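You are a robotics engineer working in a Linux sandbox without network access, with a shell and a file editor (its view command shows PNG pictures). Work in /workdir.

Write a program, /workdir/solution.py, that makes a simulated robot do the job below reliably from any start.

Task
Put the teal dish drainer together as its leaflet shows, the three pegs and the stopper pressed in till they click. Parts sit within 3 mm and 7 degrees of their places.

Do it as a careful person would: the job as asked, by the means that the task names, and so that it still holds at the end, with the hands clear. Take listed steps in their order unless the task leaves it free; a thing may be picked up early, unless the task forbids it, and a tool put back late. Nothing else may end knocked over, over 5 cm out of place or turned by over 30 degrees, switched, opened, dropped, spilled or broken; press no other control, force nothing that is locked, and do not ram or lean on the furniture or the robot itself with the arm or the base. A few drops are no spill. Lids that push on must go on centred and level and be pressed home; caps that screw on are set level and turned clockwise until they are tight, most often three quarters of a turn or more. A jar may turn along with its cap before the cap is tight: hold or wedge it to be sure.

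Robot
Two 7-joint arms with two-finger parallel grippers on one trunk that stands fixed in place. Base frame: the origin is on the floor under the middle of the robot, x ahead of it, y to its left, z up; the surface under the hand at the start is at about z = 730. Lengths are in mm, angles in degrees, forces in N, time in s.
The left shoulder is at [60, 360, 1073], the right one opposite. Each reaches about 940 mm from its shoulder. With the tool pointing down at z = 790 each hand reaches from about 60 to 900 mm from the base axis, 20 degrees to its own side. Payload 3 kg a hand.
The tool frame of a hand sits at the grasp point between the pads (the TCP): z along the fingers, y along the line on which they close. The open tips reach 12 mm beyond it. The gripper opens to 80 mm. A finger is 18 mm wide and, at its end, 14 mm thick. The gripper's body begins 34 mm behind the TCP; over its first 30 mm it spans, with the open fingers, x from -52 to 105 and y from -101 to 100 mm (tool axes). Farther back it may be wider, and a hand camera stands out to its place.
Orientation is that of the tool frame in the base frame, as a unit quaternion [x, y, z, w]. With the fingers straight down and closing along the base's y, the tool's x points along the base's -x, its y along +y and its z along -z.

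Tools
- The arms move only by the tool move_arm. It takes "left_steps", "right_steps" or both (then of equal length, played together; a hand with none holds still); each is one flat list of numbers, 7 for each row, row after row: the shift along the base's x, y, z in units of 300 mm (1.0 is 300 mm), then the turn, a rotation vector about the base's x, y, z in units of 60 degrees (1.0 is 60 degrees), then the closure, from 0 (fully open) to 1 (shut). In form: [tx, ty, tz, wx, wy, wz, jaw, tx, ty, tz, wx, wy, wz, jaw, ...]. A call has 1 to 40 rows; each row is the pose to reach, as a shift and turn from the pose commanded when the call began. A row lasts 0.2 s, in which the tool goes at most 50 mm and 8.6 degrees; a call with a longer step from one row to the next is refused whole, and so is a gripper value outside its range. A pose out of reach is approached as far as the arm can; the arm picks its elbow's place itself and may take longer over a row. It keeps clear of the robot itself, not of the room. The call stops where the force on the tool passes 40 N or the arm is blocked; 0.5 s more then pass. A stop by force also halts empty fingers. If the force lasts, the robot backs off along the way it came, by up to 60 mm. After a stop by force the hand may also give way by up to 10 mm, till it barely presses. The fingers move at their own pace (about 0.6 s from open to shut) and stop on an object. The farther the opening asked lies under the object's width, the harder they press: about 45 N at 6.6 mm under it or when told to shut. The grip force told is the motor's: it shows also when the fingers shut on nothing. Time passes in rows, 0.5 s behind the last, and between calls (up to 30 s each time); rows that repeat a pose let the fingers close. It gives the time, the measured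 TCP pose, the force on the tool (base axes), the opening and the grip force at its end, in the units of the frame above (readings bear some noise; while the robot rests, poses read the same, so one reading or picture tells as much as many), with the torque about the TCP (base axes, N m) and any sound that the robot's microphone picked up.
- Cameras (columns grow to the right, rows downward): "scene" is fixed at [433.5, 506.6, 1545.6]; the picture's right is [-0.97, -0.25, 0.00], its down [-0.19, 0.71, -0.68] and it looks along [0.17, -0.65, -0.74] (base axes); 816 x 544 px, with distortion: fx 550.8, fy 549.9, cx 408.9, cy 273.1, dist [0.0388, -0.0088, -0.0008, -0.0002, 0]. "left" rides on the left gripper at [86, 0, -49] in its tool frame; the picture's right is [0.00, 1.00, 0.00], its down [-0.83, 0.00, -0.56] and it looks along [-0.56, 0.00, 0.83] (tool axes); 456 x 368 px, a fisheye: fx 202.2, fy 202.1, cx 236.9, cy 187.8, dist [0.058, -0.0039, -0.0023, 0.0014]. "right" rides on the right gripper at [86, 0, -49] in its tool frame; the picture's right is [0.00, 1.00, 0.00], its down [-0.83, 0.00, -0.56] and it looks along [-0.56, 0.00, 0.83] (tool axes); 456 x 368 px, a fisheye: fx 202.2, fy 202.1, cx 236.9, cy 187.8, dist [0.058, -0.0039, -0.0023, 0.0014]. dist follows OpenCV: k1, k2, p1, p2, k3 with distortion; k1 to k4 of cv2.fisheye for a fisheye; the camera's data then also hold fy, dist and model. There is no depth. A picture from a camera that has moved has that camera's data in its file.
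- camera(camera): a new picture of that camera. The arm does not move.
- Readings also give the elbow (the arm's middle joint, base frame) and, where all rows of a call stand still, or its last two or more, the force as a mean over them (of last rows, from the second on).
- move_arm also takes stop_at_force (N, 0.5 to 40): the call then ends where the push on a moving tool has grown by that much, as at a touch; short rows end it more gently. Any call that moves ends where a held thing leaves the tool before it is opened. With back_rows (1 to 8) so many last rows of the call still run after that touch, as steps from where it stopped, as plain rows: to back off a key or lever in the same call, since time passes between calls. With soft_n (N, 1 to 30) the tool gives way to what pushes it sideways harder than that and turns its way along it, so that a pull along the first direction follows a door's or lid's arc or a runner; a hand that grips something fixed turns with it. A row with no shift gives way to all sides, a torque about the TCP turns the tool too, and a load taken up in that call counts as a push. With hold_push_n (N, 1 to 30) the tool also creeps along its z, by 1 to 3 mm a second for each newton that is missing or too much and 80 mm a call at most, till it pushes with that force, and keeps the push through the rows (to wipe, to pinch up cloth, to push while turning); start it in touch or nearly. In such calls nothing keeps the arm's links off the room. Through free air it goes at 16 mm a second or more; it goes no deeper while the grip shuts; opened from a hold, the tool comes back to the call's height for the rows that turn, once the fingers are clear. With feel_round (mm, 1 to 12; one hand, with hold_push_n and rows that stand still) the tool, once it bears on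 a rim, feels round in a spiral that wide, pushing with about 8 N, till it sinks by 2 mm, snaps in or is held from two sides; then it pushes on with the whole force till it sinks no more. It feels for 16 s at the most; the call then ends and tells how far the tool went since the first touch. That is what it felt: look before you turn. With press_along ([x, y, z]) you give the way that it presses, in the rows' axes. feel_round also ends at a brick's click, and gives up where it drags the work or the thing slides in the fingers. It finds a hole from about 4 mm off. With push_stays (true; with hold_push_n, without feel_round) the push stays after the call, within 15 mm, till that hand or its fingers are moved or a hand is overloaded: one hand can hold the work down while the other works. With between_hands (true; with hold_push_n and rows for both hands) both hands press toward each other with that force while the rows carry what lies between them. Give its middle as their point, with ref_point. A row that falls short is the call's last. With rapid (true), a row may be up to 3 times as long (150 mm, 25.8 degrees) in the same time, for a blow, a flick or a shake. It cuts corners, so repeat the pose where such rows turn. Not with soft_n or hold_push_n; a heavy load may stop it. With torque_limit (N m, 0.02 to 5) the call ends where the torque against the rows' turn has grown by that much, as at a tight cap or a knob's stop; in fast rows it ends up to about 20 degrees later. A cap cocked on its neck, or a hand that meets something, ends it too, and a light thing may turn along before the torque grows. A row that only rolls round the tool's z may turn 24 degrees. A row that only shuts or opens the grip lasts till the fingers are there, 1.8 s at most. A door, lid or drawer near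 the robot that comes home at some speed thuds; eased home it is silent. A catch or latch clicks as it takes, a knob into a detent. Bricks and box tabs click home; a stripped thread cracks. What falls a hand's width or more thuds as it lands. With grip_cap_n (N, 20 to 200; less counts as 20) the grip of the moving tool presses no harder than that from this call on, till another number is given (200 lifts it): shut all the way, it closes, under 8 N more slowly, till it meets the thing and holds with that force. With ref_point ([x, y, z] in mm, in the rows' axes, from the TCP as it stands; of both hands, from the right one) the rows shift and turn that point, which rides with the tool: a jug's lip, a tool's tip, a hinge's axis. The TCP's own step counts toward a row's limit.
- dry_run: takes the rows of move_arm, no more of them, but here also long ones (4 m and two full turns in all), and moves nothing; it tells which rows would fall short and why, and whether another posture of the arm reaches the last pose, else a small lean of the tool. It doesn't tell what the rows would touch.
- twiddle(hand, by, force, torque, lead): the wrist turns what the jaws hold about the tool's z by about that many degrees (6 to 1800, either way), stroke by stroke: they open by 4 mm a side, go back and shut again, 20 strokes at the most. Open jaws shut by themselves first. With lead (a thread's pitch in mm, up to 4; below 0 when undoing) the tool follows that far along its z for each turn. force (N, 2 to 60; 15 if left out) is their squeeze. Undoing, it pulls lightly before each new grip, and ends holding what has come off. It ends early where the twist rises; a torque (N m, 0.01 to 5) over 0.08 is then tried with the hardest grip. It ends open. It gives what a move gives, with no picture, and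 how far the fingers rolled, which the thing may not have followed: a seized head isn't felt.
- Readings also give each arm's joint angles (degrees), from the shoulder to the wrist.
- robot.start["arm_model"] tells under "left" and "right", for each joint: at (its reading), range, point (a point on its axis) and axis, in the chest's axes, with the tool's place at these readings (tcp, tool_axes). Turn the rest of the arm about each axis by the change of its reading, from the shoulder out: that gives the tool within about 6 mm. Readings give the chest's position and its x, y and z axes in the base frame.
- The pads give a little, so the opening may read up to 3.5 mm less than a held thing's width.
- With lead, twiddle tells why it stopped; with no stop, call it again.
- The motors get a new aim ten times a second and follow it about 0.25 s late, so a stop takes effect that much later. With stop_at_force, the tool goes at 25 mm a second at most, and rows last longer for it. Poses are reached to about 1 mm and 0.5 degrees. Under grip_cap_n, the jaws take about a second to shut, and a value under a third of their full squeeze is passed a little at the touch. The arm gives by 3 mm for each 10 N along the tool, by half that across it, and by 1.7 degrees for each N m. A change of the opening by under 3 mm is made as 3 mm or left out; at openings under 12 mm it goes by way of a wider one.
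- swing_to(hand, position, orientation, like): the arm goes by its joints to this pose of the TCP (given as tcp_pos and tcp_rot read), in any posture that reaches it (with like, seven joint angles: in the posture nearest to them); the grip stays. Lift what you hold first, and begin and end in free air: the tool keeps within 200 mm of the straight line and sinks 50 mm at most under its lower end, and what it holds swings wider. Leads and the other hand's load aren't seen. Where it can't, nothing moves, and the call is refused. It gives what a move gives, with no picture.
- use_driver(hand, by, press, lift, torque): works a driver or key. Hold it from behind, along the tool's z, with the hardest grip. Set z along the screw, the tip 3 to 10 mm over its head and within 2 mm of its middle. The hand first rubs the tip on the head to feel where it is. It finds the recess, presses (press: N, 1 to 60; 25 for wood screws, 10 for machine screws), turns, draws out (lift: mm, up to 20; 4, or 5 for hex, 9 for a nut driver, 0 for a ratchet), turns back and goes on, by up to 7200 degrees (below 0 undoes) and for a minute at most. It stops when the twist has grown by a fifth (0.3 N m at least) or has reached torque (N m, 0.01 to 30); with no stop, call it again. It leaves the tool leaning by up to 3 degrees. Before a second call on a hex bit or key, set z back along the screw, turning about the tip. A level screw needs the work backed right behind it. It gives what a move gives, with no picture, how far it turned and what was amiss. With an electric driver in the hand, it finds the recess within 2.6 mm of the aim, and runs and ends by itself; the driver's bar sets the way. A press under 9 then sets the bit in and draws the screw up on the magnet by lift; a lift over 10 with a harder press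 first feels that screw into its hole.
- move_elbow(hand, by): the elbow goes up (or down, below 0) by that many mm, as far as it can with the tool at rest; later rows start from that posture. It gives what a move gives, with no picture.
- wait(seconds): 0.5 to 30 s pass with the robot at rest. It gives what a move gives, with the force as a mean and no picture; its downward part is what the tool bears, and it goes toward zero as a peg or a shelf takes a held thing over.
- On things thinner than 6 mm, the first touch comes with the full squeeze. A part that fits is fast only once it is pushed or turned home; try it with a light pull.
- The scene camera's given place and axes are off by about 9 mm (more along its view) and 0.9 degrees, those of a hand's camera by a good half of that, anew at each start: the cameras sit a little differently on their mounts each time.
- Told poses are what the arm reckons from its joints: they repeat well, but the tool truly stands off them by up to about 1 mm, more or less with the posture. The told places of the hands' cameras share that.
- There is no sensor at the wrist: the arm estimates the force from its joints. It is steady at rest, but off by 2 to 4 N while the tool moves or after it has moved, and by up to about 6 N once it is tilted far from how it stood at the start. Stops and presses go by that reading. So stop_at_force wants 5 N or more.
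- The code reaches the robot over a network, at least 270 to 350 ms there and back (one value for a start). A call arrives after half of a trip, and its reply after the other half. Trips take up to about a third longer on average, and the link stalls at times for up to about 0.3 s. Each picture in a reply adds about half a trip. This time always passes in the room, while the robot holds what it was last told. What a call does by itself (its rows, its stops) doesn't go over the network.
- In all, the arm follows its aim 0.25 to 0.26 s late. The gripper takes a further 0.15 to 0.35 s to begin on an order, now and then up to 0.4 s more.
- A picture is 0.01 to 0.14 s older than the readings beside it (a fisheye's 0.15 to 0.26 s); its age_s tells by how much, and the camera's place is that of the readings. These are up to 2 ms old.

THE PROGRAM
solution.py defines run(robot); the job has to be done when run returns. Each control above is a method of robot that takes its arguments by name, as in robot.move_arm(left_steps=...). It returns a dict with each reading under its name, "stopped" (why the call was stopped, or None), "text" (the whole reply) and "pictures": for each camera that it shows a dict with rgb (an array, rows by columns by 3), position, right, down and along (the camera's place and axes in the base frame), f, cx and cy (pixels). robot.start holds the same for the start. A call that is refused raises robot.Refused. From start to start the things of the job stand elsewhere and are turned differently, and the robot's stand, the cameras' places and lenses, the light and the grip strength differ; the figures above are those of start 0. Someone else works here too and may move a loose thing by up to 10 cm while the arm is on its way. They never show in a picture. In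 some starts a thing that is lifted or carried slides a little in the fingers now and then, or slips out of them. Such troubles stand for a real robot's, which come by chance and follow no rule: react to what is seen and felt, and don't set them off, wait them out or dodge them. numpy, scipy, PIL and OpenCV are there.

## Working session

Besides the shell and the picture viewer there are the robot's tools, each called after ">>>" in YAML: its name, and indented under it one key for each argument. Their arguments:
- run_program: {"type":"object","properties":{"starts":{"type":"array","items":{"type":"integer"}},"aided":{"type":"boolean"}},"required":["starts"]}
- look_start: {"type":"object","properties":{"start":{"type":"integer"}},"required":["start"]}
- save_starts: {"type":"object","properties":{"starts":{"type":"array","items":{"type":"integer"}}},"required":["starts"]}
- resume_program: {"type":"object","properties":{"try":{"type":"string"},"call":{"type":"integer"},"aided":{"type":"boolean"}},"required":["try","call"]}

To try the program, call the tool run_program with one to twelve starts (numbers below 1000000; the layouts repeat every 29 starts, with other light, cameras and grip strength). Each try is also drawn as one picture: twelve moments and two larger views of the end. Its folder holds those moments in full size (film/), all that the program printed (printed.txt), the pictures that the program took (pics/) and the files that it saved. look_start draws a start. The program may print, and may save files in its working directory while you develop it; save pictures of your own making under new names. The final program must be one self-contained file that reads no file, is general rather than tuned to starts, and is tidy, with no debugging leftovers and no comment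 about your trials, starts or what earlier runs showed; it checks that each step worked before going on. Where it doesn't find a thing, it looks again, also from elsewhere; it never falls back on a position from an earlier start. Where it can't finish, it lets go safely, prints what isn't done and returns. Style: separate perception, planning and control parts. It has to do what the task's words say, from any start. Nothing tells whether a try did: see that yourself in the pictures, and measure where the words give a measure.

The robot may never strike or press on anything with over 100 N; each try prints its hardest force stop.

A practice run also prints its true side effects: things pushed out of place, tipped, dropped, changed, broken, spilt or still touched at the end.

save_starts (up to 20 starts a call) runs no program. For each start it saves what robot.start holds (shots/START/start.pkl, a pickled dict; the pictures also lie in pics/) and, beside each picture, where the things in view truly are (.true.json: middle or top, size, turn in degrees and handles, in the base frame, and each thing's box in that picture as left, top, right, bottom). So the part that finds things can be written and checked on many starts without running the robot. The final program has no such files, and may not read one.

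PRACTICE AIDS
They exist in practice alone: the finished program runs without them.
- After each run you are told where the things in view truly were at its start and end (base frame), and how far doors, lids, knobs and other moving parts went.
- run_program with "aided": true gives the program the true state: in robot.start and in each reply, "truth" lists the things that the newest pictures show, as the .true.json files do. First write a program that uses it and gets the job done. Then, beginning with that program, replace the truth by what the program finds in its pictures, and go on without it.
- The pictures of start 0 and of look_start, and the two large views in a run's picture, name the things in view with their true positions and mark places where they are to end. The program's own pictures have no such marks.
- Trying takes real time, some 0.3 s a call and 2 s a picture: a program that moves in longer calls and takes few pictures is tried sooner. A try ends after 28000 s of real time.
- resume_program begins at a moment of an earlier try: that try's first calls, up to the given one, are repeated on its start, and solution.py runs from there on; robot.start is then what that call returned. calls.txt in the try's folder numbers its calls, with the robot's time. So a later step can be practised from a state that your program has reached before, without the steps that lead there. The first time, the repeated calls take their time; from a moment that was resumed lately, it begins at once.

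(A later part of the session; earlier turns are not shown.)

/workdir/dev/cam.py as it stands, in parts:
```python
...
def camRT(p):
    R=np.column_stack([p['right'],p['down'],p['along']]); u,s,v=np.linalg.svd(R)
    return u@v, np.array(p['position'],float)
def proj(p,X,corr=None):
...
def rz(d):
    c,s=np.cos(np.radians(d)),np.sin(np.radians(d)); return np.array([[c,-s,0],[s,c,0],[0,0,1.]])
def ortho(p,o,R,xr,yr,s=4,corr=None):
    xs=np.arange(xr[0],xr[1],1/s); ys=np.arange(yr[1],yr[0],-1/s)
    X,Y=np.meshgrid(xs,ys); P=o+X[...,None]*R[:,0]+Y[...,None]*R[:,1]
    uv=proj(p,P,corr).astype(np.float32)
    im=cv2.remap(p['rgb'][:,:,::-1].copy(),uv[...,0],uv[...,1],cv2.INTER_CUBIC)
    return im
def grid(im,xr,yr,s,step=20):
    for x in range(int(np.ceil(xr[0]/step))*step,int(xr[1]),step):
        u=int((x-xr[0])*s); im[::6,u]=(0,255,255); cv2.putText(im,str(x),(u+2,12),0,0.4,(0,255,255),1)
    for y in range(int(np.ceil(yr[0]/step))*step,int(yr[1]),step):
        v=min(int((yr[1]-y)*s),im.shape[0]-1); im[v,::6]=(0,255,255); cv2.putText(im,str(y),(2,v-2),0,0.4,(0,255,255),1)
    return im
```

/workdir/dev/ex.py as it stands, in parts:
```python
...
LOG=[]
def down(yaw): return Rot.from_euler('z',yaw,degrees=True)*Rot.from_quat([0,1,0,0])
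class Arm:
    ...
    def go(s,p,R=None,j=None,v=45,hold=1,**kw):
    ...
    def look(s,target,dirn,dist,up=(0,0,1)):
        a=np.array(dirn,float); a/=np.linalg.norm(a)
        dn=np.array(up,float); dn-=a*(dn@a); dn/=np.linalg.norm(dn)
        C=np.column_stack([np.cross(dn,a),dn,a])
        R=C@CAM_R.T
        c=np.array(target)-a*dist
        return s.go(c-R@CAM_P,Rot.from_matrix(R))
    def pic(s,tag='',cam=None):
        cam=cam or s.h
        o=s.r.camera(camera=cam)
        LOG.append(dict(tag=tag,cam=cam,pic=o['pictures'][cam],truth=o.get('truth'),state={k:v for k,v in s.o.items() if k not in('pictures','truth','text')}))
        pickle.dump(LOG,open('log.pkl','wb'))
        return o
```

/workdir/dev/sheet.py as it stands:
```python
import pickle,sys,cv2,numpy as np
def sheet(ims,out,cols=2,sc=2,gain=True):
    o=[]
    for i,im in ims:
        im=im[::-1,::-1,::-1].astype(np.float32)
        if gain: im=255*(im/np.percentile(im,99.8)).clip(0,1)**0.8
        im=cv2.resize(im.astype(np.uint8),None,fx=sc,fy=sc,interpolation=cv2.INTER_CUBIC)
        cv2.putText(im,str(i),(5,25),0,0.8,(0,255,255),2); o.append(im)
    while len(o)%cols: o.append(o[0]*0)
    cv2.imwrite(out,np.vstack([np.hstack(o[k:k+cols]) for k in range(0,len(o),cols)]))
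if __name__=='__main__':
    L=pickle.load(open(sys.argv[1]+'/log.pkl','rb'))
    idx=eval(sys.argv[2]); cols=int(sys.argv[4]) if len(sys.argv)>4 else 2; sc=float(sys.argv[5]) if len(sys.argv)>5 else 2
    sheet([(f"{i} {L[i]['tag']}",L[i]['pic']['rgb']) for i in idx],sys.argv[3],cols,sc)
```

View /workdir/v/a.png

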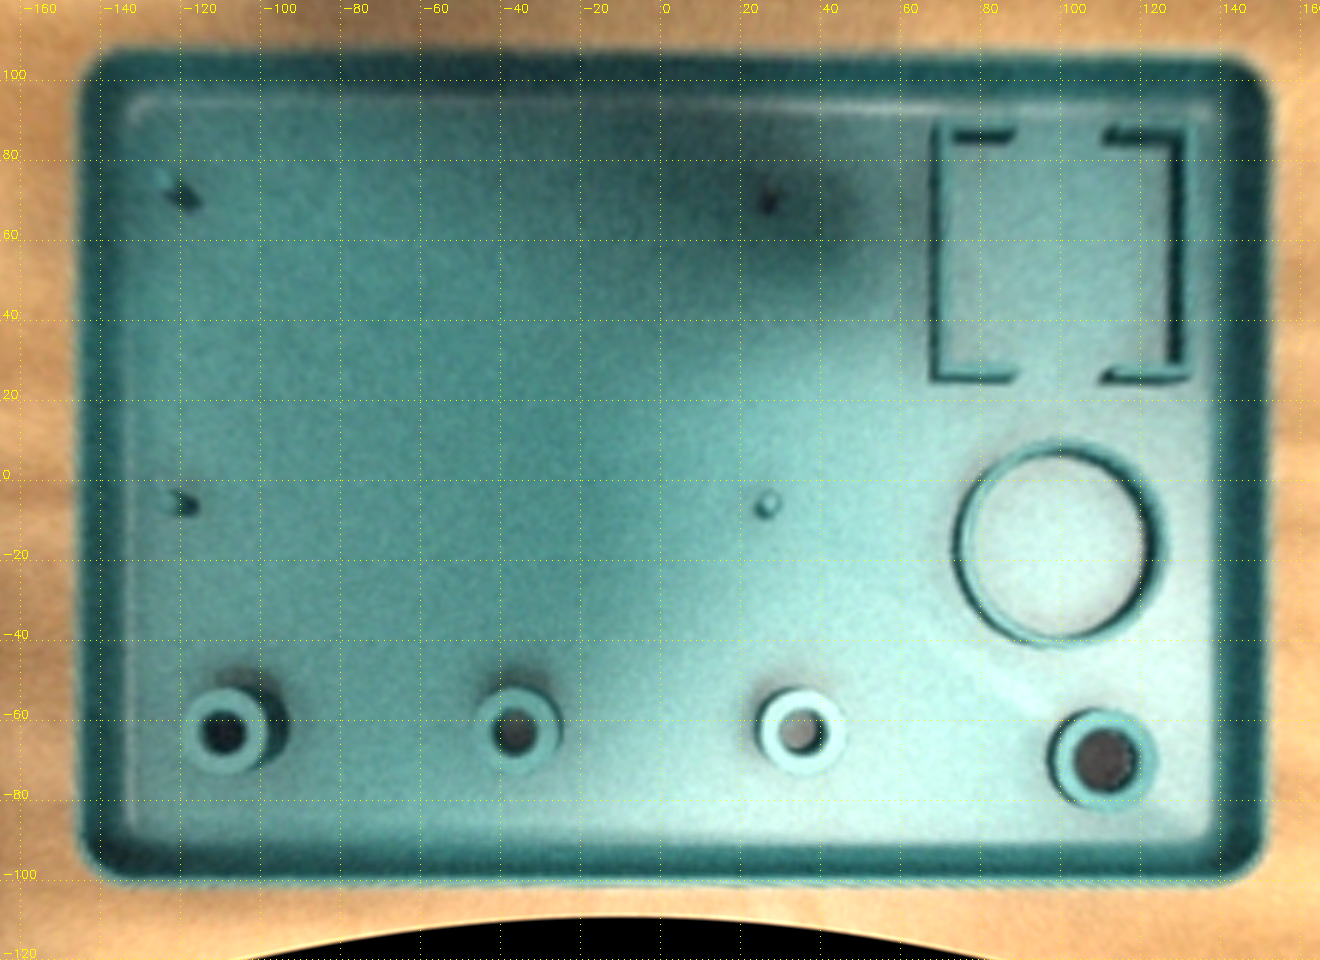

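```bash
cd /workdir; cat > dev/fitdev.py <<'E'
import sys; sys.path.insert(0,'/workdir/dev')
from cam import *
from scipy.optimize import least_squares
from scipy.ndimage import map_coordinates, gaussian_filter
def circle(c,r,n=24):
    a=np.arange(n)*2*np.pi/n
    N=np.stack([np.cos(a),np.sin(a),0*a],1)
    return np.array(c)+r*N, np.stack([-np.sin(a),np.cos(a),0*a],1), N
def line(a,b,n):
    a,b=np.array(a,float),np.array(b,float); s=(np.arange(n)+.5)/n
    t=(b-a)/np.linalg.norm(b-a)
    return a+s[:,None]*(b-a), np.tile(t,(n,1)), np.tile([t[1],-t[0],0],(n,1))
def bodymask(p):
    h,w=p['rgb'].shape[:2]; v,u=np.mgrid[:h,:w]
    m=np.hypot(u-p['cx'],v-p['cy'])<222
    m&=v<285
    m&=~((v>222)&(((u>70)&(u<175))|((u>280)&(u<400))))
    return m
def prep(p):
    if 'g' not in p:
        p['g']=gaussian_filter(p['rgb'].astype(float),(0.7,0.7,0)); p['m']=bodymask(p)
def search(p,uv,n,rng):
    s=np.arange(-rng-.5,rng+.6,0.25)
    q=uv[:,None]+s[None,:,None]*n[:,None]
    pr=np.stack([map_coordinates(p['g'][...,c],[q[...,1],q[...,0]],order=3,mode='nearest',prefilter=False) for c in range(3)],-1)
    g=np.linalg.norm(pr[:,4:]-pr[:,:-4],axis=-1); s=s[2:-2]
    pk=(g[:,1:-1]>=g[:,2:])&(g[:,1:-1]>g[:,:-2])
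    sc=np.where(pk,g[:,1:-1]*np.exp(-.5*(s[1:-1]/(rng*.7))**2),0)
    i=sc.argmax(1)+1; r=np.arange(len(uv))
    a,b,c=g[r,i-1],g[r,i],g[r,i+1]
    off=s[i]+0.25*0.5*(a-c)/np.minimum(a-2*b+c,-1e-6)
    return off,np.where(sc.max(1)>0,b,0)
def fit(pics,model,P,free,ranges=(8,6,4,3,2,2,1.5,1.5),prior={},verbose=True,ming=4):
    """model(P,pic,camera position)-> list of (name,X,T,visible)"""
    def cor(P,p): return np.array([P.get(p['cam']+str(i),0.) for i in range(6)])
    def campos(P,p):
        R,t=camRT(p); return t+R@cor(P,p)[:3]
    def ev(P,p):
        m=model(P,p,campos(P,p))
        return np.vstack([e[1] for e in m]),np.vstack([e[2] for e in m]),np.concatenate([np.broadcast_to(e[3],len(e[1])) for e in m]),np.concatenate([[e[0]]*len(e[1]) for e in m])
    for rng in ranges:
        obs=[]
        for p in pics:
            prep(p); X,T,vis,nm=ev(P,p); uv=proj(p,X,cor(P,p)); t=proj(p,X+T*.1,cor(P,p))-uv
            t/=np.linalg.norm(t,axis=1)[:,None]+1e-9; n=np.stack([t[:,1],-t[:,0]],1)
            ui=np.round(uv).astype(int); h,w=p['m'].shape
            ok=vis&(ui[:,0]>3)&(ui[:,0]<w-4)&(ui[:,1]>3)&(ui[:,1]<h-4)
            ok[ok]=p['m'][ui[ok,1],ui[ok,0]]
            idx=np.where(ok)[0]
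            if not len(idx): continue
            off,g=search(p,uv[idx],n[idx],rng); k=g>ming; idx=idx[k]
            obs.append((p,idx,n[idx],uv[idx]+off[k,None]*n[idx],np.minimum(g[k]/15,1)**.5,nm[idx]))
        def res(x):
            Q=dict(P); Q.update(zip(free,x))
            r=[((proj(p,ev(Q,p)[0][idx],cor(Q,p))-q)*n).sum(1)*w for p,idx,n,q,w,nm in obs]
            return np.concatenate(r+[[(Q[k]-m)/s*.3 for k,(m,s) in prior.items()]])
        sol=least_squares(res,[P.get(k,0.) for k in free],loss='cauchy',f_scale=max(rng/5,.3),max_nfev=12,diff_step=None)
        P=dict(P); P.update(zip(free,sol.x))
    if verbose:
        r=sol.fun; J=sol.jac; sd=np.sqrt(np.diag(np.linalg.pinv(J.T@J)))*np.median(abs(r))*1.5
        print('n',len(r),'med',np.median(abs(r)).round(3)); print(', '.join(f'{k}={P[k]:.2f}±{s:.2f}' for k,s in zip(free,sd)))
    P['_obs']=obs; P['_ev']=ev; P['_cor']=cor
    return P
def draw(P,p,sc=4,crop=True):
    prep(p); X,T,vis,nm=P['_ev'](P,p); uv=proj(p,X,P['_cor'](P,p))[vis]
    im=p['rgb'][:,:,::-1].astype(float); im=(255*(im/np.percentile(im,99.8)).clip(0,1)**.8).astype(np.uint8)
    im=cv2.resize(im,None,fx=sc,fy=sc,interpolation=cv2.INTER_CUBIC); q=((uv+.5)*sc-.5)
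    for u in q: cv2.circle(im,(int(u[0]*8),int(u[1]*8)),8,(0,0,255),-1,cv2.LINE_AA,3)
    if crop:
        a=np.maximum(q.min(0)-30,0).astype(int); b=(q.max(0)+30).astype(int); im=im[a[1]:b[1],a[0]:b[0]]
    return im[::-1,::-1].copy()
def load(run):
    L=pickle.load(open(run+'/log.pkl','rb')); out=[]
    for l in L:
        p=l['pic']; p.update(cam=l['cam'],tag=l['tag'],state=l['state'],truth=l['truth']); out.append(p)
    return out
def tile(ims,W=1600):
    rows=[];cur=[];x=0
    for im in ims:
        if x+im.shape[1]>W and cur: rows.append(cur);cur=[];x=0
        cur.append(im[:,:W]);x+=im.shape[1]
    rows.append(cur); out=[]
    for r in rows:
        h=max(i.shape[0] for i in r); o=np.zeros((h,W,3),np.uint8); x=0
        for i in r: o[:i.shape[0],x:x+i.shape[1]]=i; x+=i.shape[1]
        out.append(o)
    return np.vstack(out)
E
cat > dev/gbase.py <<'E'
from fitdev import *
def rrect(a,b,r,z):
    E=[line((-a+r,-b,z),(a-r,-b,z),30),line((a,-b+r,z),(a,b-r,z),20),line((a-r,b,z),(-a+r,b,z),30),line((-a,b-r,z),(-a,-b+r,z),20)]
    X,T,N=circle((0,0,z),r,20); k=np.arange(20)%5!=0
    E.append((X[k]+np.sign(N[k])*[a-r,b-r,0],T[k],N[k]))
    return [np.vstack(e) for e in zip(*E)]
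def base_model(P,p,c):
    R=rz(P['yaw']); o=np.array([P['x'],P['y'],P['z']]); cl=(c-o)@R; out=[]
    def add(nm,E,mode):
        X,T,N=E; v=cl-X; v/=np.linalg.norm(v,axis=1)[:,None]; f=(v*N).sum(1)
        vis={'all':f<9,'front':f>0.15,'back':f<-0.12}[mode]
        out.append((nm,X@R.T+o,T@R.T,vis))
    add('rim',rrect(P['a'],P['b'],P['rc'],P['hr']),'back')
    if P.get('detail'):
        for i in range(3):
            cc=(P[f'sx{i}'],P['sy'],P['sh'])
            add('sin',circle(cc,P['sri'],16),'all'); add('sout',circle(cc,P['sro'],24),'front')
            add('sfoot',circle(cc[:2]+(P['fl'],),P['sro'],24),'front')
        cc=(P['dx'],P['dy'],P['dh']); add('din',circle(cc,P['dri'],16),'back'); add('dout',circle(cc,P['dro'],24),'front'); add('dfoot',circle(cc[:2]+(P['fl'],),P['dro'],24),'front')
        cc=(P['rx'],P['ry'],P['rh']); add('rin',circle(cc,P['rri'],40),'back'); add('rout',circle(cc,P['rro'],40),'front')
        add('rin',circle(cc[:2]+(P['fl'],),P['rri'],40),'back'); add('rout',circle(cc[:2]+(P['fl'],),P['rro'],40),'front')
        for z in (P['fh'],P['fl']):
          for h,m in ((P['fi'],'back'),(P['fo'],'front')):
            x,y=P['fx'],P['fy']
            for a,b,n in (((h,-28),(h,28),10),((-h,28),(-h,-28),10),((28,h),(14,h),4),((-14,h),(-28,h),4),((-28,-h),(-14,-h),4),((14,-h),(28,-h),4)):
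                add('fr',line((x+a[0],y+a[1],z),(x+b[0],y+b[1],z),n),m)
        for x in (P['px0'],P['px1']):
            for y in (P['py0'],P['py1']):
                add('pin',circle((x,y,P['ph']),P['pr'],10),'front'); add('pin',circle((x,y,P['fl']),P['pr'],10),'front')
    return out
if __name__=='__main__':
    pics=load('runs/005_start8'); B=pics[5:15]+[pics[23]]+pics[24:27]
    P=dict(x=638,y=-51,z=730,yaw=-89,a=150,b=105,rc=12,hr=14)
    cams=[c+str(i) for c in('left','right') for i in range(6)]
    prior={k:(0,4 if int(k[-1])<3 else .5) for k in cams}
    P=fit(B,base_model,P,['x','y','yaw','hr']+cams,ranges=(12,10,8,6,4,3,2),prior=prior)
    P=fit(B,base_model,P,['x','y','yaw','hr','rc','a','b']+cams,ranges=(3,2,2),prior=prior)
    pickle.dump({k:v for k,v in P.items() if k[0]!='_'},open('/tmp/P.pkl','wb'))
    c=P['_cor'](P,pics[5]); xr,yr=(-165,165),(-120,120)
    ims=[]
    for z in (736,750):
        im=np.mean([ortho(pics[i],np.array([P['x'],P['y'],z]),rz(P['yaw']),xr,yr,3,c) for i in (5,11,12)],0)
        ims.append(grid(np.clip(im*1.6,0,255).astype(np.uint8),xr,yr,3))
    cv2.imwrite('v/a.png',np.hstack(ims))
E
time python3 dev/gbase.py
```

```text
n 718 med 0.358
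x=637.71±0.11, y=-49.45±0.11, yaw=-89.09±0.06, hr=16.40±9.16, left0=-4.55±2.43, left1=-1.19±5.28, left2=-1.12±6.53, left3=-0.87±0.31, left4=0.76±0.68, left5=-0.47±0.52, right0=4.42±0.34, right1=4.77±5.16, right2=-12.89±7.58, right3=0.35±0.06, right4=0.06±0.07, right5=-0.16±0.05
n 709 med 0.264
x=637.63±0.09, y=-49.57±0.08, yaw=-88.97±0.05, hr=13.41±5.95, rc=13.60±0.35, a=149.02±0.12, b=103.62±0.09, left0=-3.62±1.96, left1=-3.07±4.18, left2=-1.05±4.59, left3=-0.78±0.24, left4=0.92±0.50, left5=-0.38±0.39, right0=4.48±0.18, right1=0.87±3.35, right2=-9.11±4.93, right3=0.01±0.04, right4=0.07±0.04, right5=-0.33±0.03
real	0m5.953s
user	0m9.943s
sys	0m0.327s
```

View /workdir/v/a.png

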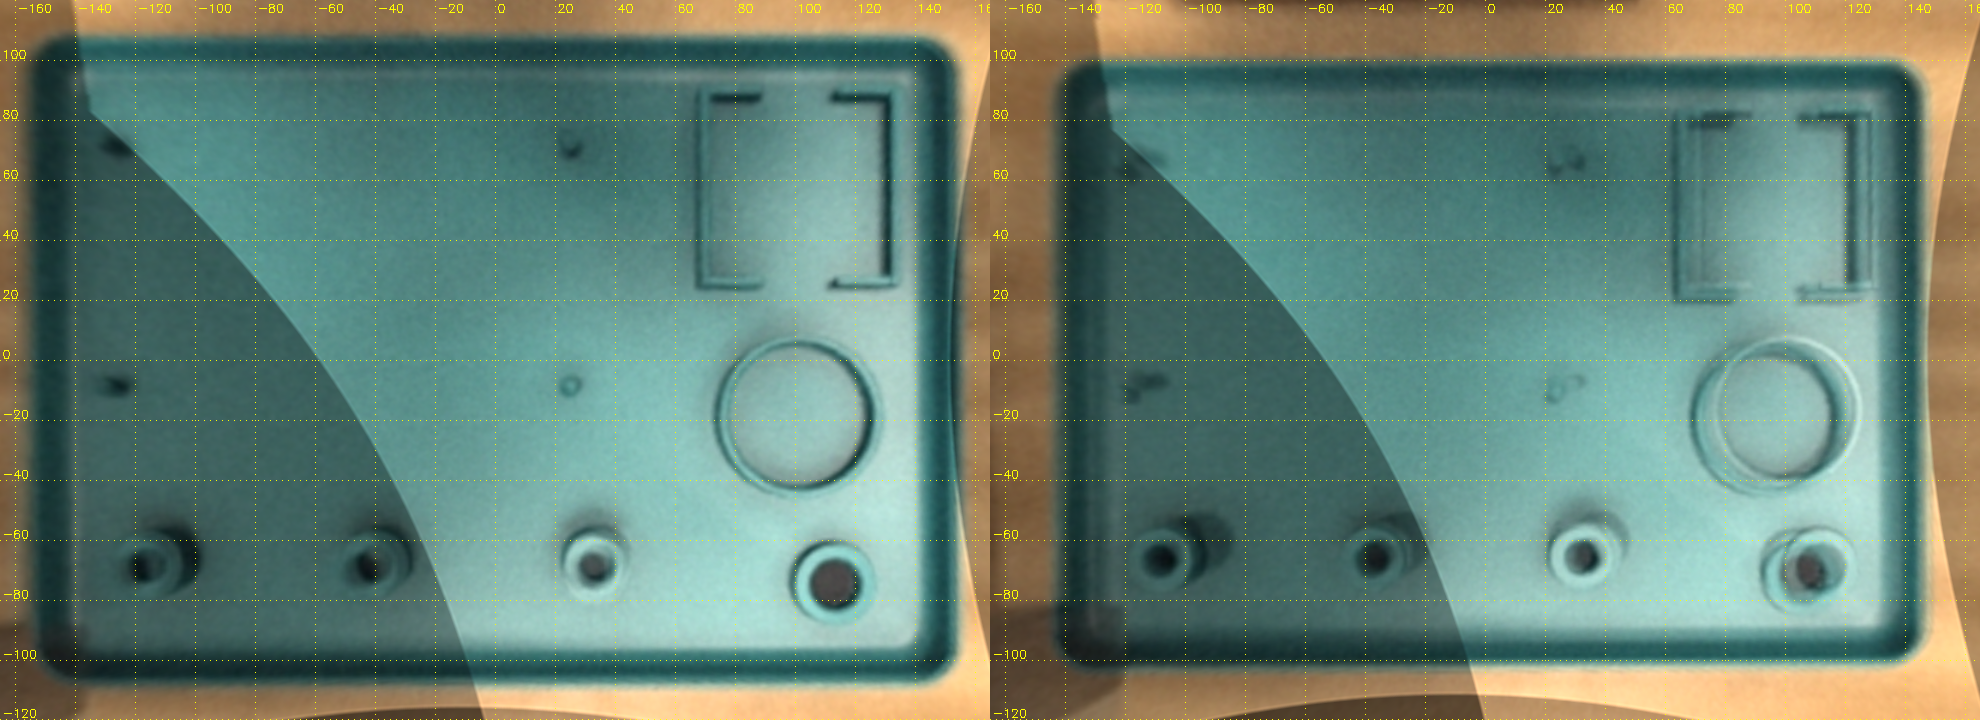

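```bash
cd /workdir; cat > solution.py <<'E'
import sys; sys.path.insert(0,'/workdir/dev')
from ex import *
def lean(yaw,ly=0,lx=0):
    return Rot.from_euler('z',yaw,degrees=True)*Rot.from_euler('yx',[-ly,lx],degrees=True)*Rot.from_quat([0,1,0,0])
def run(robot):
    L=Arm(robot,'left'); R=Arm(robot,'right')
    L.go([450,450,1050])
    R.go([620,-100,950],down(0))
    for p,o in (([620,-100,830],(0,25,0)),([640,10,830],(0,25,0)),([680,-100,830],(0,-25,0)),([680,0,830],(0,-25,0)),([620,-100,860],(0,0,25)),([620,-100,860],(0,0,-25)),
                ([620,-120,830],(70,0,0)),([590,-120,830],(70,20,0)),([640,-30,830],(70,20,0)),([650,-100,840],(-60,10,0)),([620,0,840],(-60,10,0)),([620,-130,800],(0,0,0)),([600,0,800],(0,0,0)),([700,-140,800],(0,0,0))):
        R.go(p,lean(*o)); R.pic('base')
    R.go([600,-100,1000],down(0))
    R.go([550,-330,1050],down(0))
    L.go([600,50,950],down(0))
    for p,o in (([620,0,850],(0,25,0)),([680,0,850],(0,-25,0)),([620,-40,880],(0,0,25)),([620,-40,880],(0,0,-25)),([620,-60,860],(-70,0,0)),([620,-100,860],(-70,20,0)),([650,-20,840],(60,10,0))):
        L.go(p,lean(*o)); L.pic('base')
    L.go([550,300,1000],down(0))
    L.look([550,-100,1000],[0,-1,0],260)
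    R.go([550,-100,960],down(0)); L.pic('hand0'); LOG[-1]['other']=R.o
    R.go([550,-100,960],down(90)); L.pic('hand90'); 
    R.go([550,-100,960],down(90),j=1,hold=5); L.pic('hand90c'); 
    R.go([550,-100,960],down(0)); L.pic('hand0c'); R.pic('closed')
    R.go([550,-100,960],down(-90),j=0.8); L.pic('hand-90'); R.pic('16')
E
```

```text
(no output)
```

>>> run_program:
  starts: [8]

```text
start 8: the program ran to its end; ended at 99 s after 61 calls; force stops 0; side effects: none; picture: runs/006_start8/film.png
truly, at the start (base frame, mm): drainer base middle [638.0, -51.0, 740.0], turned -89.0 degrees; bamboo rail middle [785.0, -19.0, 739.0], turned -88.0 degrees; bamboo rail middle [831.0, -3.0, 739.0], turned -84.0 degrees; plate divider middle [502.0, 197.0, 778.0], turned -85.0 degrees; plate divider middle [542.0, 200.0, 778.0], turned -85.0 degrees; plate divider middle [582.0, 204.0, 778.0], turned -85.0 degrees; plate divider middle [622.0, 207.0, 778.0], turned -85.0 degrees; plate divider middle [662.0, 210.0, 778.0], turned -85.0 degrees; cutlery cup middle [421.0, -149.0, 772.0], turned 33.0 degrees; cup partition middle [773.0, -376.0, 786.0], turned -52.0 degrees; brush pot middle [524.0, -297.0, 760.0], turned 172.0 degrees; glass peg middle [814.0, -171.0, 783.0], turned -99.0 degrees; glass peg middle [808.0, -215.0, 783.0], turned -99.0 degrees; glass peg middle [801.0, -260.0, 783.0], turned -99.0 degrees; drain stopper middle [551.0, -367.0, 739.0], turned 50.0 degrees; divider block middle [582.0, 204.0, 741.0], turned -85.0 degrees
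truly, at the end (base frame, mm): drainer base middle [638.0, -51.0, 740.0], turned -89.0 degrees; bamboo rail middle [785.0, -19.0, 739.0], turned -88.0 degrees; bamboo rail middle [831.0, -3.0, 739.0], turned -84.0 degrees; plate divider middle [502.0, 197.0, 778.0], turned -85.0 degrees; plate divider middle [542.0, 200.0, 778.0], turned -85.0 degrees; plate divider middle [582.0, 204.0, 778.0], turned -85.0 degrees; plate divider middle [622.0, 207.0, 778.0], turned -85.0 degrees; plate divider middle [662.0, 210.0, 778.0], turned -85.0 degrees; cutlery cup middle [421.0, -149.0, 772.0], turned 33.0 degrees; cup partition middle [773.0, -376.0, 786.0], turned -52.0 degrees; brush pot middle [524.0, -297.0, 760.0], turned 172.0 degrees; glass peg middle [814.0, -171.0, 783.0], turned -99.0 degrees; glass peg middle [808.0, -215.0, 783.0], turned -99.0 degrees; glass peg middle [801.0, -260.0, 783.0], turned -99.0 degrees; drain stopper middle [551.0, -367.0, 739.0], turned 50.0 degrees; divider block middle [582.0, 204.0, 741.0], turned -85.0 degrees
ot [6.804e+02 1.000e-01 8.298e+02] F [-0.4, -1.5, 0.9] w 79.9 0.0 None {}
right to [ 620 -100  860] got [ 619.6 -100.5  859.4] F [-2.2, 1.0, -0.1] w 79.9 0.2 None {}
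right to [ 620 -100  860] got [ 620.6 -100.7  860.1] F [0.2, -1.1, -0.2] w 79.9 0.0 None {}
right to [ 620 -120  830] got [ 619.9 -120.4  830.3] F [-0.4, -1.0, 2.0] w 79.9 0.1 None {}
right to [ 590 -120  830] got [ 589.9 -121.2  829.9] F [0.5, 0.8, 0.2] w 79.9 0.1 None {}
right to [640 -30 830] got [639.6 -29.8 829.9] F [-1.4, 0.7, -1.4] w 79.9 0.1 None {}
right to [ 650 -100  840] got [ 650.3 -100.3  840.1] F [0.8, -0.5, 1.5] w 79.9 0.1 None {}
right to [620   0 840] got [619.7   0.  840.4] F [-0.2, -1.1, 0.2] w 79.9 0.1 None {}
right to [ 620 -130  800] got [ 620.  -130.5  800.2] F [0.2, -0.2, -2.0] w 79.9 0.1 None {}
right to [600   0 800] got [ 5.999e+02 -3.000e-01  7.999e+02] F [-0.6, -0.4, -0.8] w 79.9 0.0 None {}
right to [ 700 -140  800] got [ 699.7 -140.4  799.7] F [0.4, 0.1, 0.7] w 79.9 0.1 None {}
right to [ 600 -100 1000] got [ 600.1 -100.1  999.9] F [-0.6, -0.9, 0.0] w 79.9 0.1 None {}
right to [ 550 -330 1050] got [ 549.8 -331.1 1049.5] F [-0.3, 0.5, 0.6] w 79.9 0.1 None {}
left to [600  50 950] got [599.1  49.8 949.7] F [0.5, -0.1, 0.2] w 79.9 0.1 None {}
left to [620   0 850] got [619.8  -0.  850.2] F [-0.4, -0.7, 1.8] w 79.9 0.1 None {}
left to [680   0 850] got [6.800e+02 5.000e-01 8.499e+02] F [-0.8, -0.5, 1.8] w 79.9 0.0 None {}
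left to [620 -40 880] got [619.7 -41.1 880.1] F [0.8, -1.1, 1.8] w 79.9 0.0 None {}
left to [620 -40 880] got [619.8 -40.3 879.8] F [0.7, 0.5, 0.7] w 79.9 0.1 None {}
left to [620 -60 860] got [619.4 -59.8 859.6] F [-0.1, 1.2, 0.8] w 79.9 0.0 None {}
left to [ 620 -100  860] got [ 620.2 -100.1  859.9] F [0.1, 0.2, 1.4] w 79.9 0.0 None {}
left to [650 -20 840] got [650.  -20.1 840. ] F [0.0, 0.1, 0.6] w 79.9 0.0 None {}
left to [ 550  300 1000] got [549.3 299.8 999.6] F [-1.5, 1.0, 1.1] w 79.9 0.0 None {}
left to [ 550.    71.2 1043.7] got [ 549.2   71.1 1044. ] F [1.1, 0.9, 0.4] w 79.9 0.0 None {}
right to [ 550 -100  960] got [ 549.9 -100.3  960. ] F [0.1, 0.4, -1.7] w 79.9 0.0 None {}
right to [ 550 -100  960] got [ 550.2 -100.1  960.2] F [-0.5, -1.3, -0.2] w 79.9 0.0 None {}
right to [ 550 -100  960] got [ 549.7 -100.7  960. ] F [-0.5, -0.4, -0.5] w 0.0 25.8 None {}
right to [ 550 -100  960] got [ 550.6 -100.2  959.6] F [-0.8, -1.0, 1.4] w 0.0 25.4 None {}
right to [ 550 -100  960] got [ 550.3 -100.   959.7] F [0.9, 0.1, 0.5] w 16.0 0.0 None {}
```

```bash
cd /workdir; cat > /tmp/g2.py <<'E'
import sys; sys.path.insert(0,'dev')
from gbase import *
pics=load('runs/005_start8'); p6=load('runs/006_start8'); B=pics[5:13]+[pics[23]]+pics[24:27]+[p for p in p6 if p['tag']=='base']
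P=pickle.load(open('/tmp/P.pkl','rb'))
cams=[c+str(i) for c in('left','right') for i in range(6)]
prior={k:(0,4 if int(k[-1])<3 else .5) for k in cams}
P=fit(B,base_model,P,['x','y','yaw','hr','rc','a','b']+cams,ranges=(8,5,3,2,2),prior=prior)
G=dict(sx0=-108,sx1=-38,sx2=32,sy=-66,sh=20,sri=5.5,sro=11,fl=5,dx=112,dy=-74,dh=11,dri=8,dro=13,rx=100,ry=-18,rh=11,rri=23.7,rro=26,fh=11,fi=29.7,fo=32.5,fx=100,fy=56,px0=-123,px1=25,py0=-8,py1=70,ph=13,pr=3)
P.update(G); P['detail']=1
P=fit(B,base_model,P,['x','y','yaw','hr','rc','a','b']+cams+list(G),ranges=(3,2,2,1.5,1.5),prior=prior)
pickle.dump({k:v for k,v in P.items() if k[0]!='_'},open('/tmp/P2.pkl','wb'))
cv2.imwrite('v/a.png',tile([draw(P,p6[i],4) for i in (0,11)],1800))
E
time python3 /tmp/g2.py; python3 dev/sheet.py runs/006_start8 '[21,22,23,25,26,27]' v/b.png 3 1.4
```

```text
n 1991 med 0.311
x=637.81±0.06, y=-49.83±0.06, yaw=-89.15±0.03, hr=19.47±0.16, rc=13.90±0.28, a=148.25±0.10, b=102.94±0.07, left0=0.46±0.17, left1=3.40±0.25, left2=-1.16±0.21, left3=-0.56±0.05, left4=0.16±0.04, left5=0.04±0.03, right0=4.83±0.13, right1=5.18±0.17, right2=-12.35±0.17, right3=0.25±0.03, right4=-0.09±0.03, right5=-0.20±0.03
n 8790 med 0.237
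x=637.56±0.03, y=-50.05±0.04, yaw=-89.16±0.01, hr=20.12±0.07, rc=13.29±0.22, a=147.72±0.07, b=102.77±0.05, left0=0.96±0.06, left1=3.87±0.08, left2=-1.21±0.05, left3=-0.48±0.02, left4=0.03±0.01, left5=0.07±0.01, right0=5.46±0.05, right1=5.49±0.06, right2=-12.96±0.05, right3=0.30±0.01, right4=-0.25±0.01, right5=-0.15±0.01, sx0=-111.83±0.05, sx1=-39.83±0.05, sx2=32.08±0.05, sy=-66.17±0.04, sh=20.67±0.06, sri=5.46±0.02, sro=10.69±0.02, fl=7.50±0.05, dx=111.88±0.07, dy=-74.13±0.06, dh=12.85±0.11, dri=8.59±0.08, dro=13.15±0.05, rx=100.12±0.06, ry=-18.28±0.05, rh=14.40±0.07, rri=24.11±0.04, rro=26.54±0.04, fh=7.58±0.07, fi=30.13±0.07, fo=32.85±0.06, fx=100.10±0.07, fy=57.71±0.07, px0=-127.72±0.07, px1=24.17±0.06, py0=-8.16±0.07, py1=71.79±0.08, ph=7.54±0.08, pr=2.67±0.05
real	2m5.803s
user	2m13.838s
sys	0m0.356s
```

View /workdir/v/a.png

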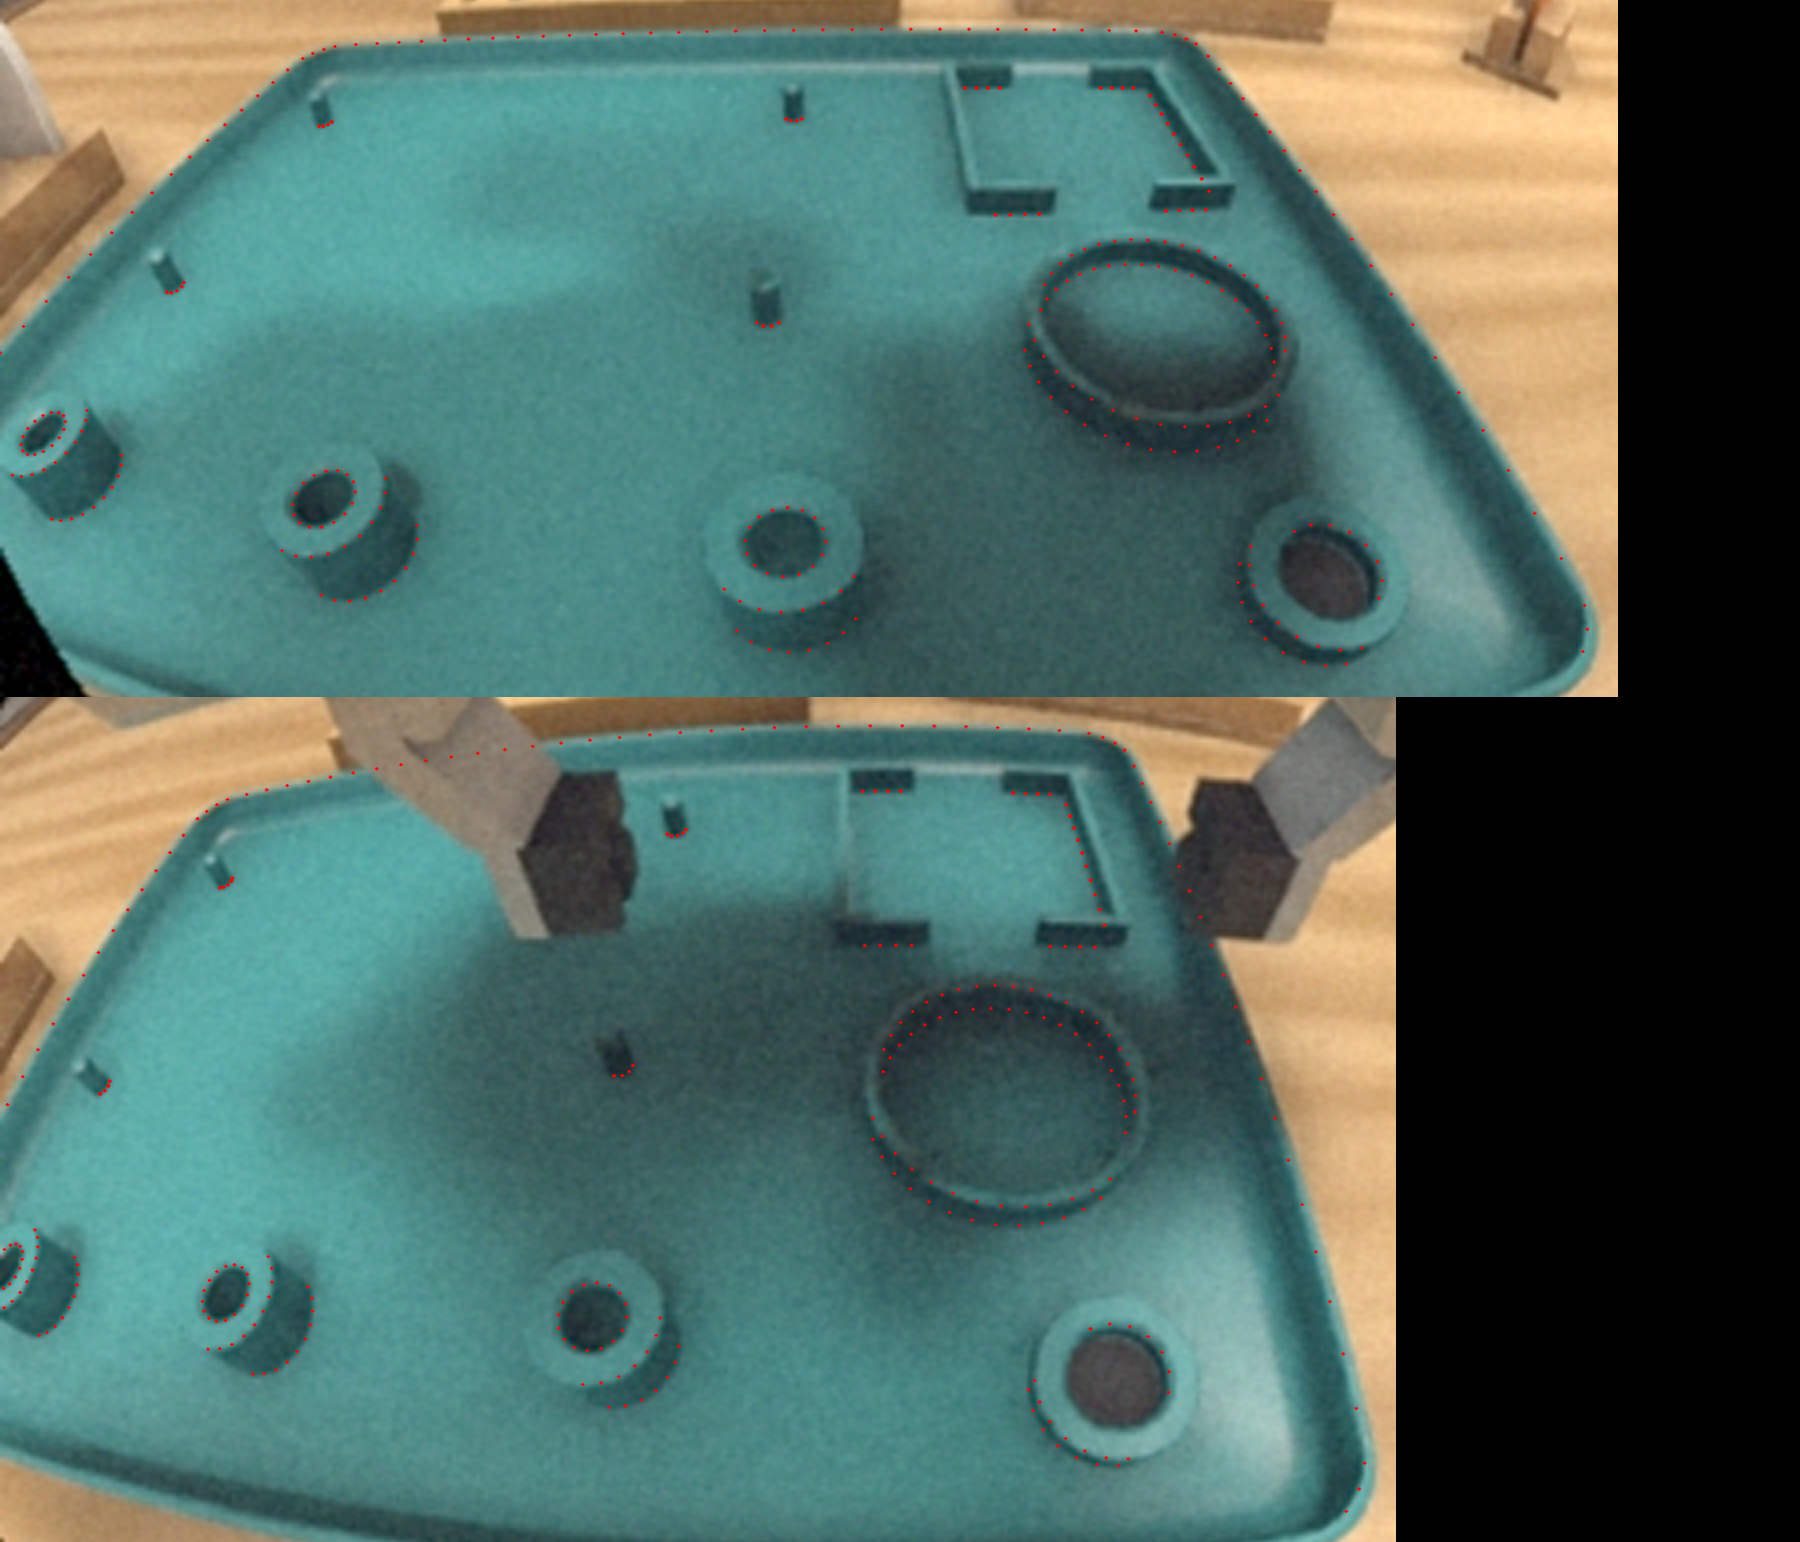

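View /workdir/v/b.png

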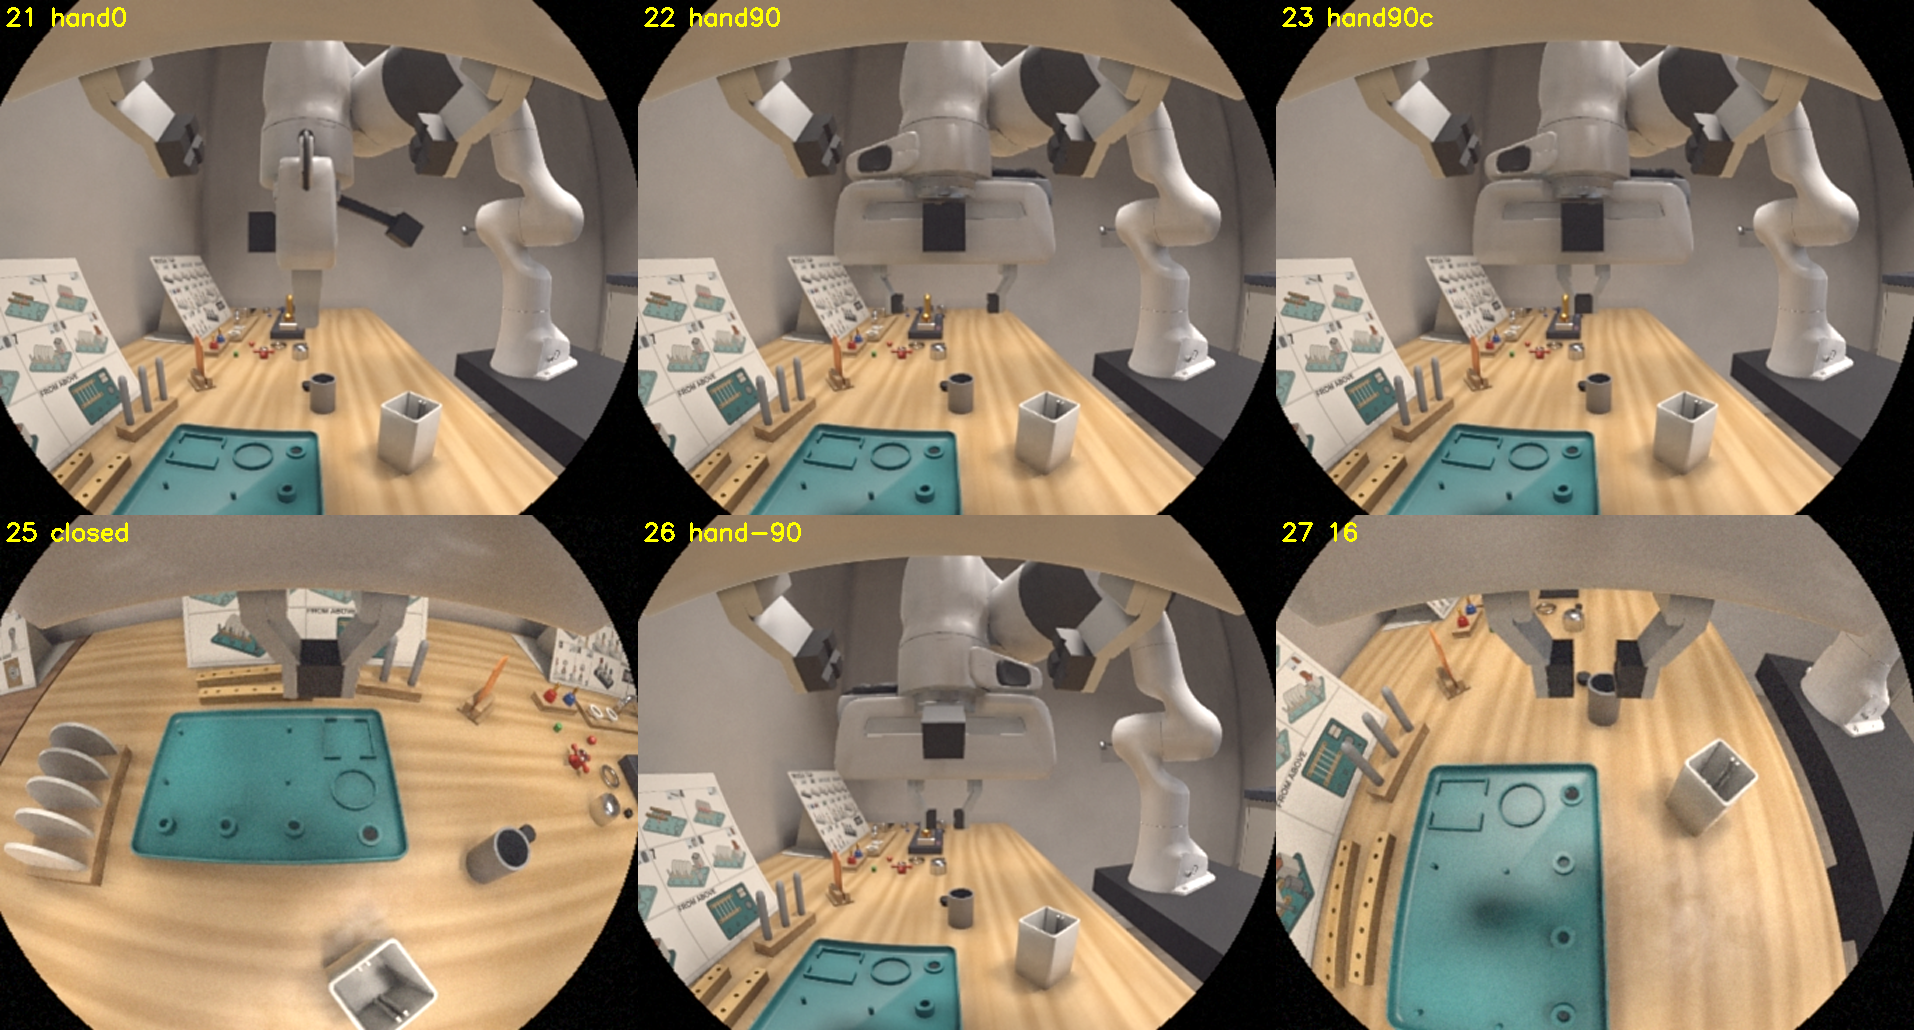

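```bash
cd /workdir
cat > /tmp/o.py <<'E'
import sys; sys.path.insert(0,'dev')
from fitdev import *
p6=load('runs/006_start8'); P=pickle.load(open('/tmp/P2.pkl','rb')); c=np.array([P['left'+str(i)] for i in range(6)])
R=np.array([[1,0,0],[0,0,1],[0,-1,0.]]).T
ims=[]
for i,xr,yr,s in ((21,(-130,130),(-30,190),3),(22,(-130,130),(-30,190),3)):
    im=ortho(p6[i],np.array([550,-100,960.]),R,xr,yr,s,c); ims.append(grid(np.clip(im*1.5,0,255).astype(np.uint8),xr,yr,s))
xr,yr,s=(-65,65),(-25,45),6
for i in (22,23):
    im=ortho(p6[i],np.array([550,-91,960.]),R,xr,yr,s,c); ims.append(grid(np.clip(im*1.5,0,255).astype(np.uint8),xr,yr,s,10))
cv2.imwrite('v/a.png',tile(ims,1560))
E
python3 /tmp/o.py
```

```text
(no output)
```

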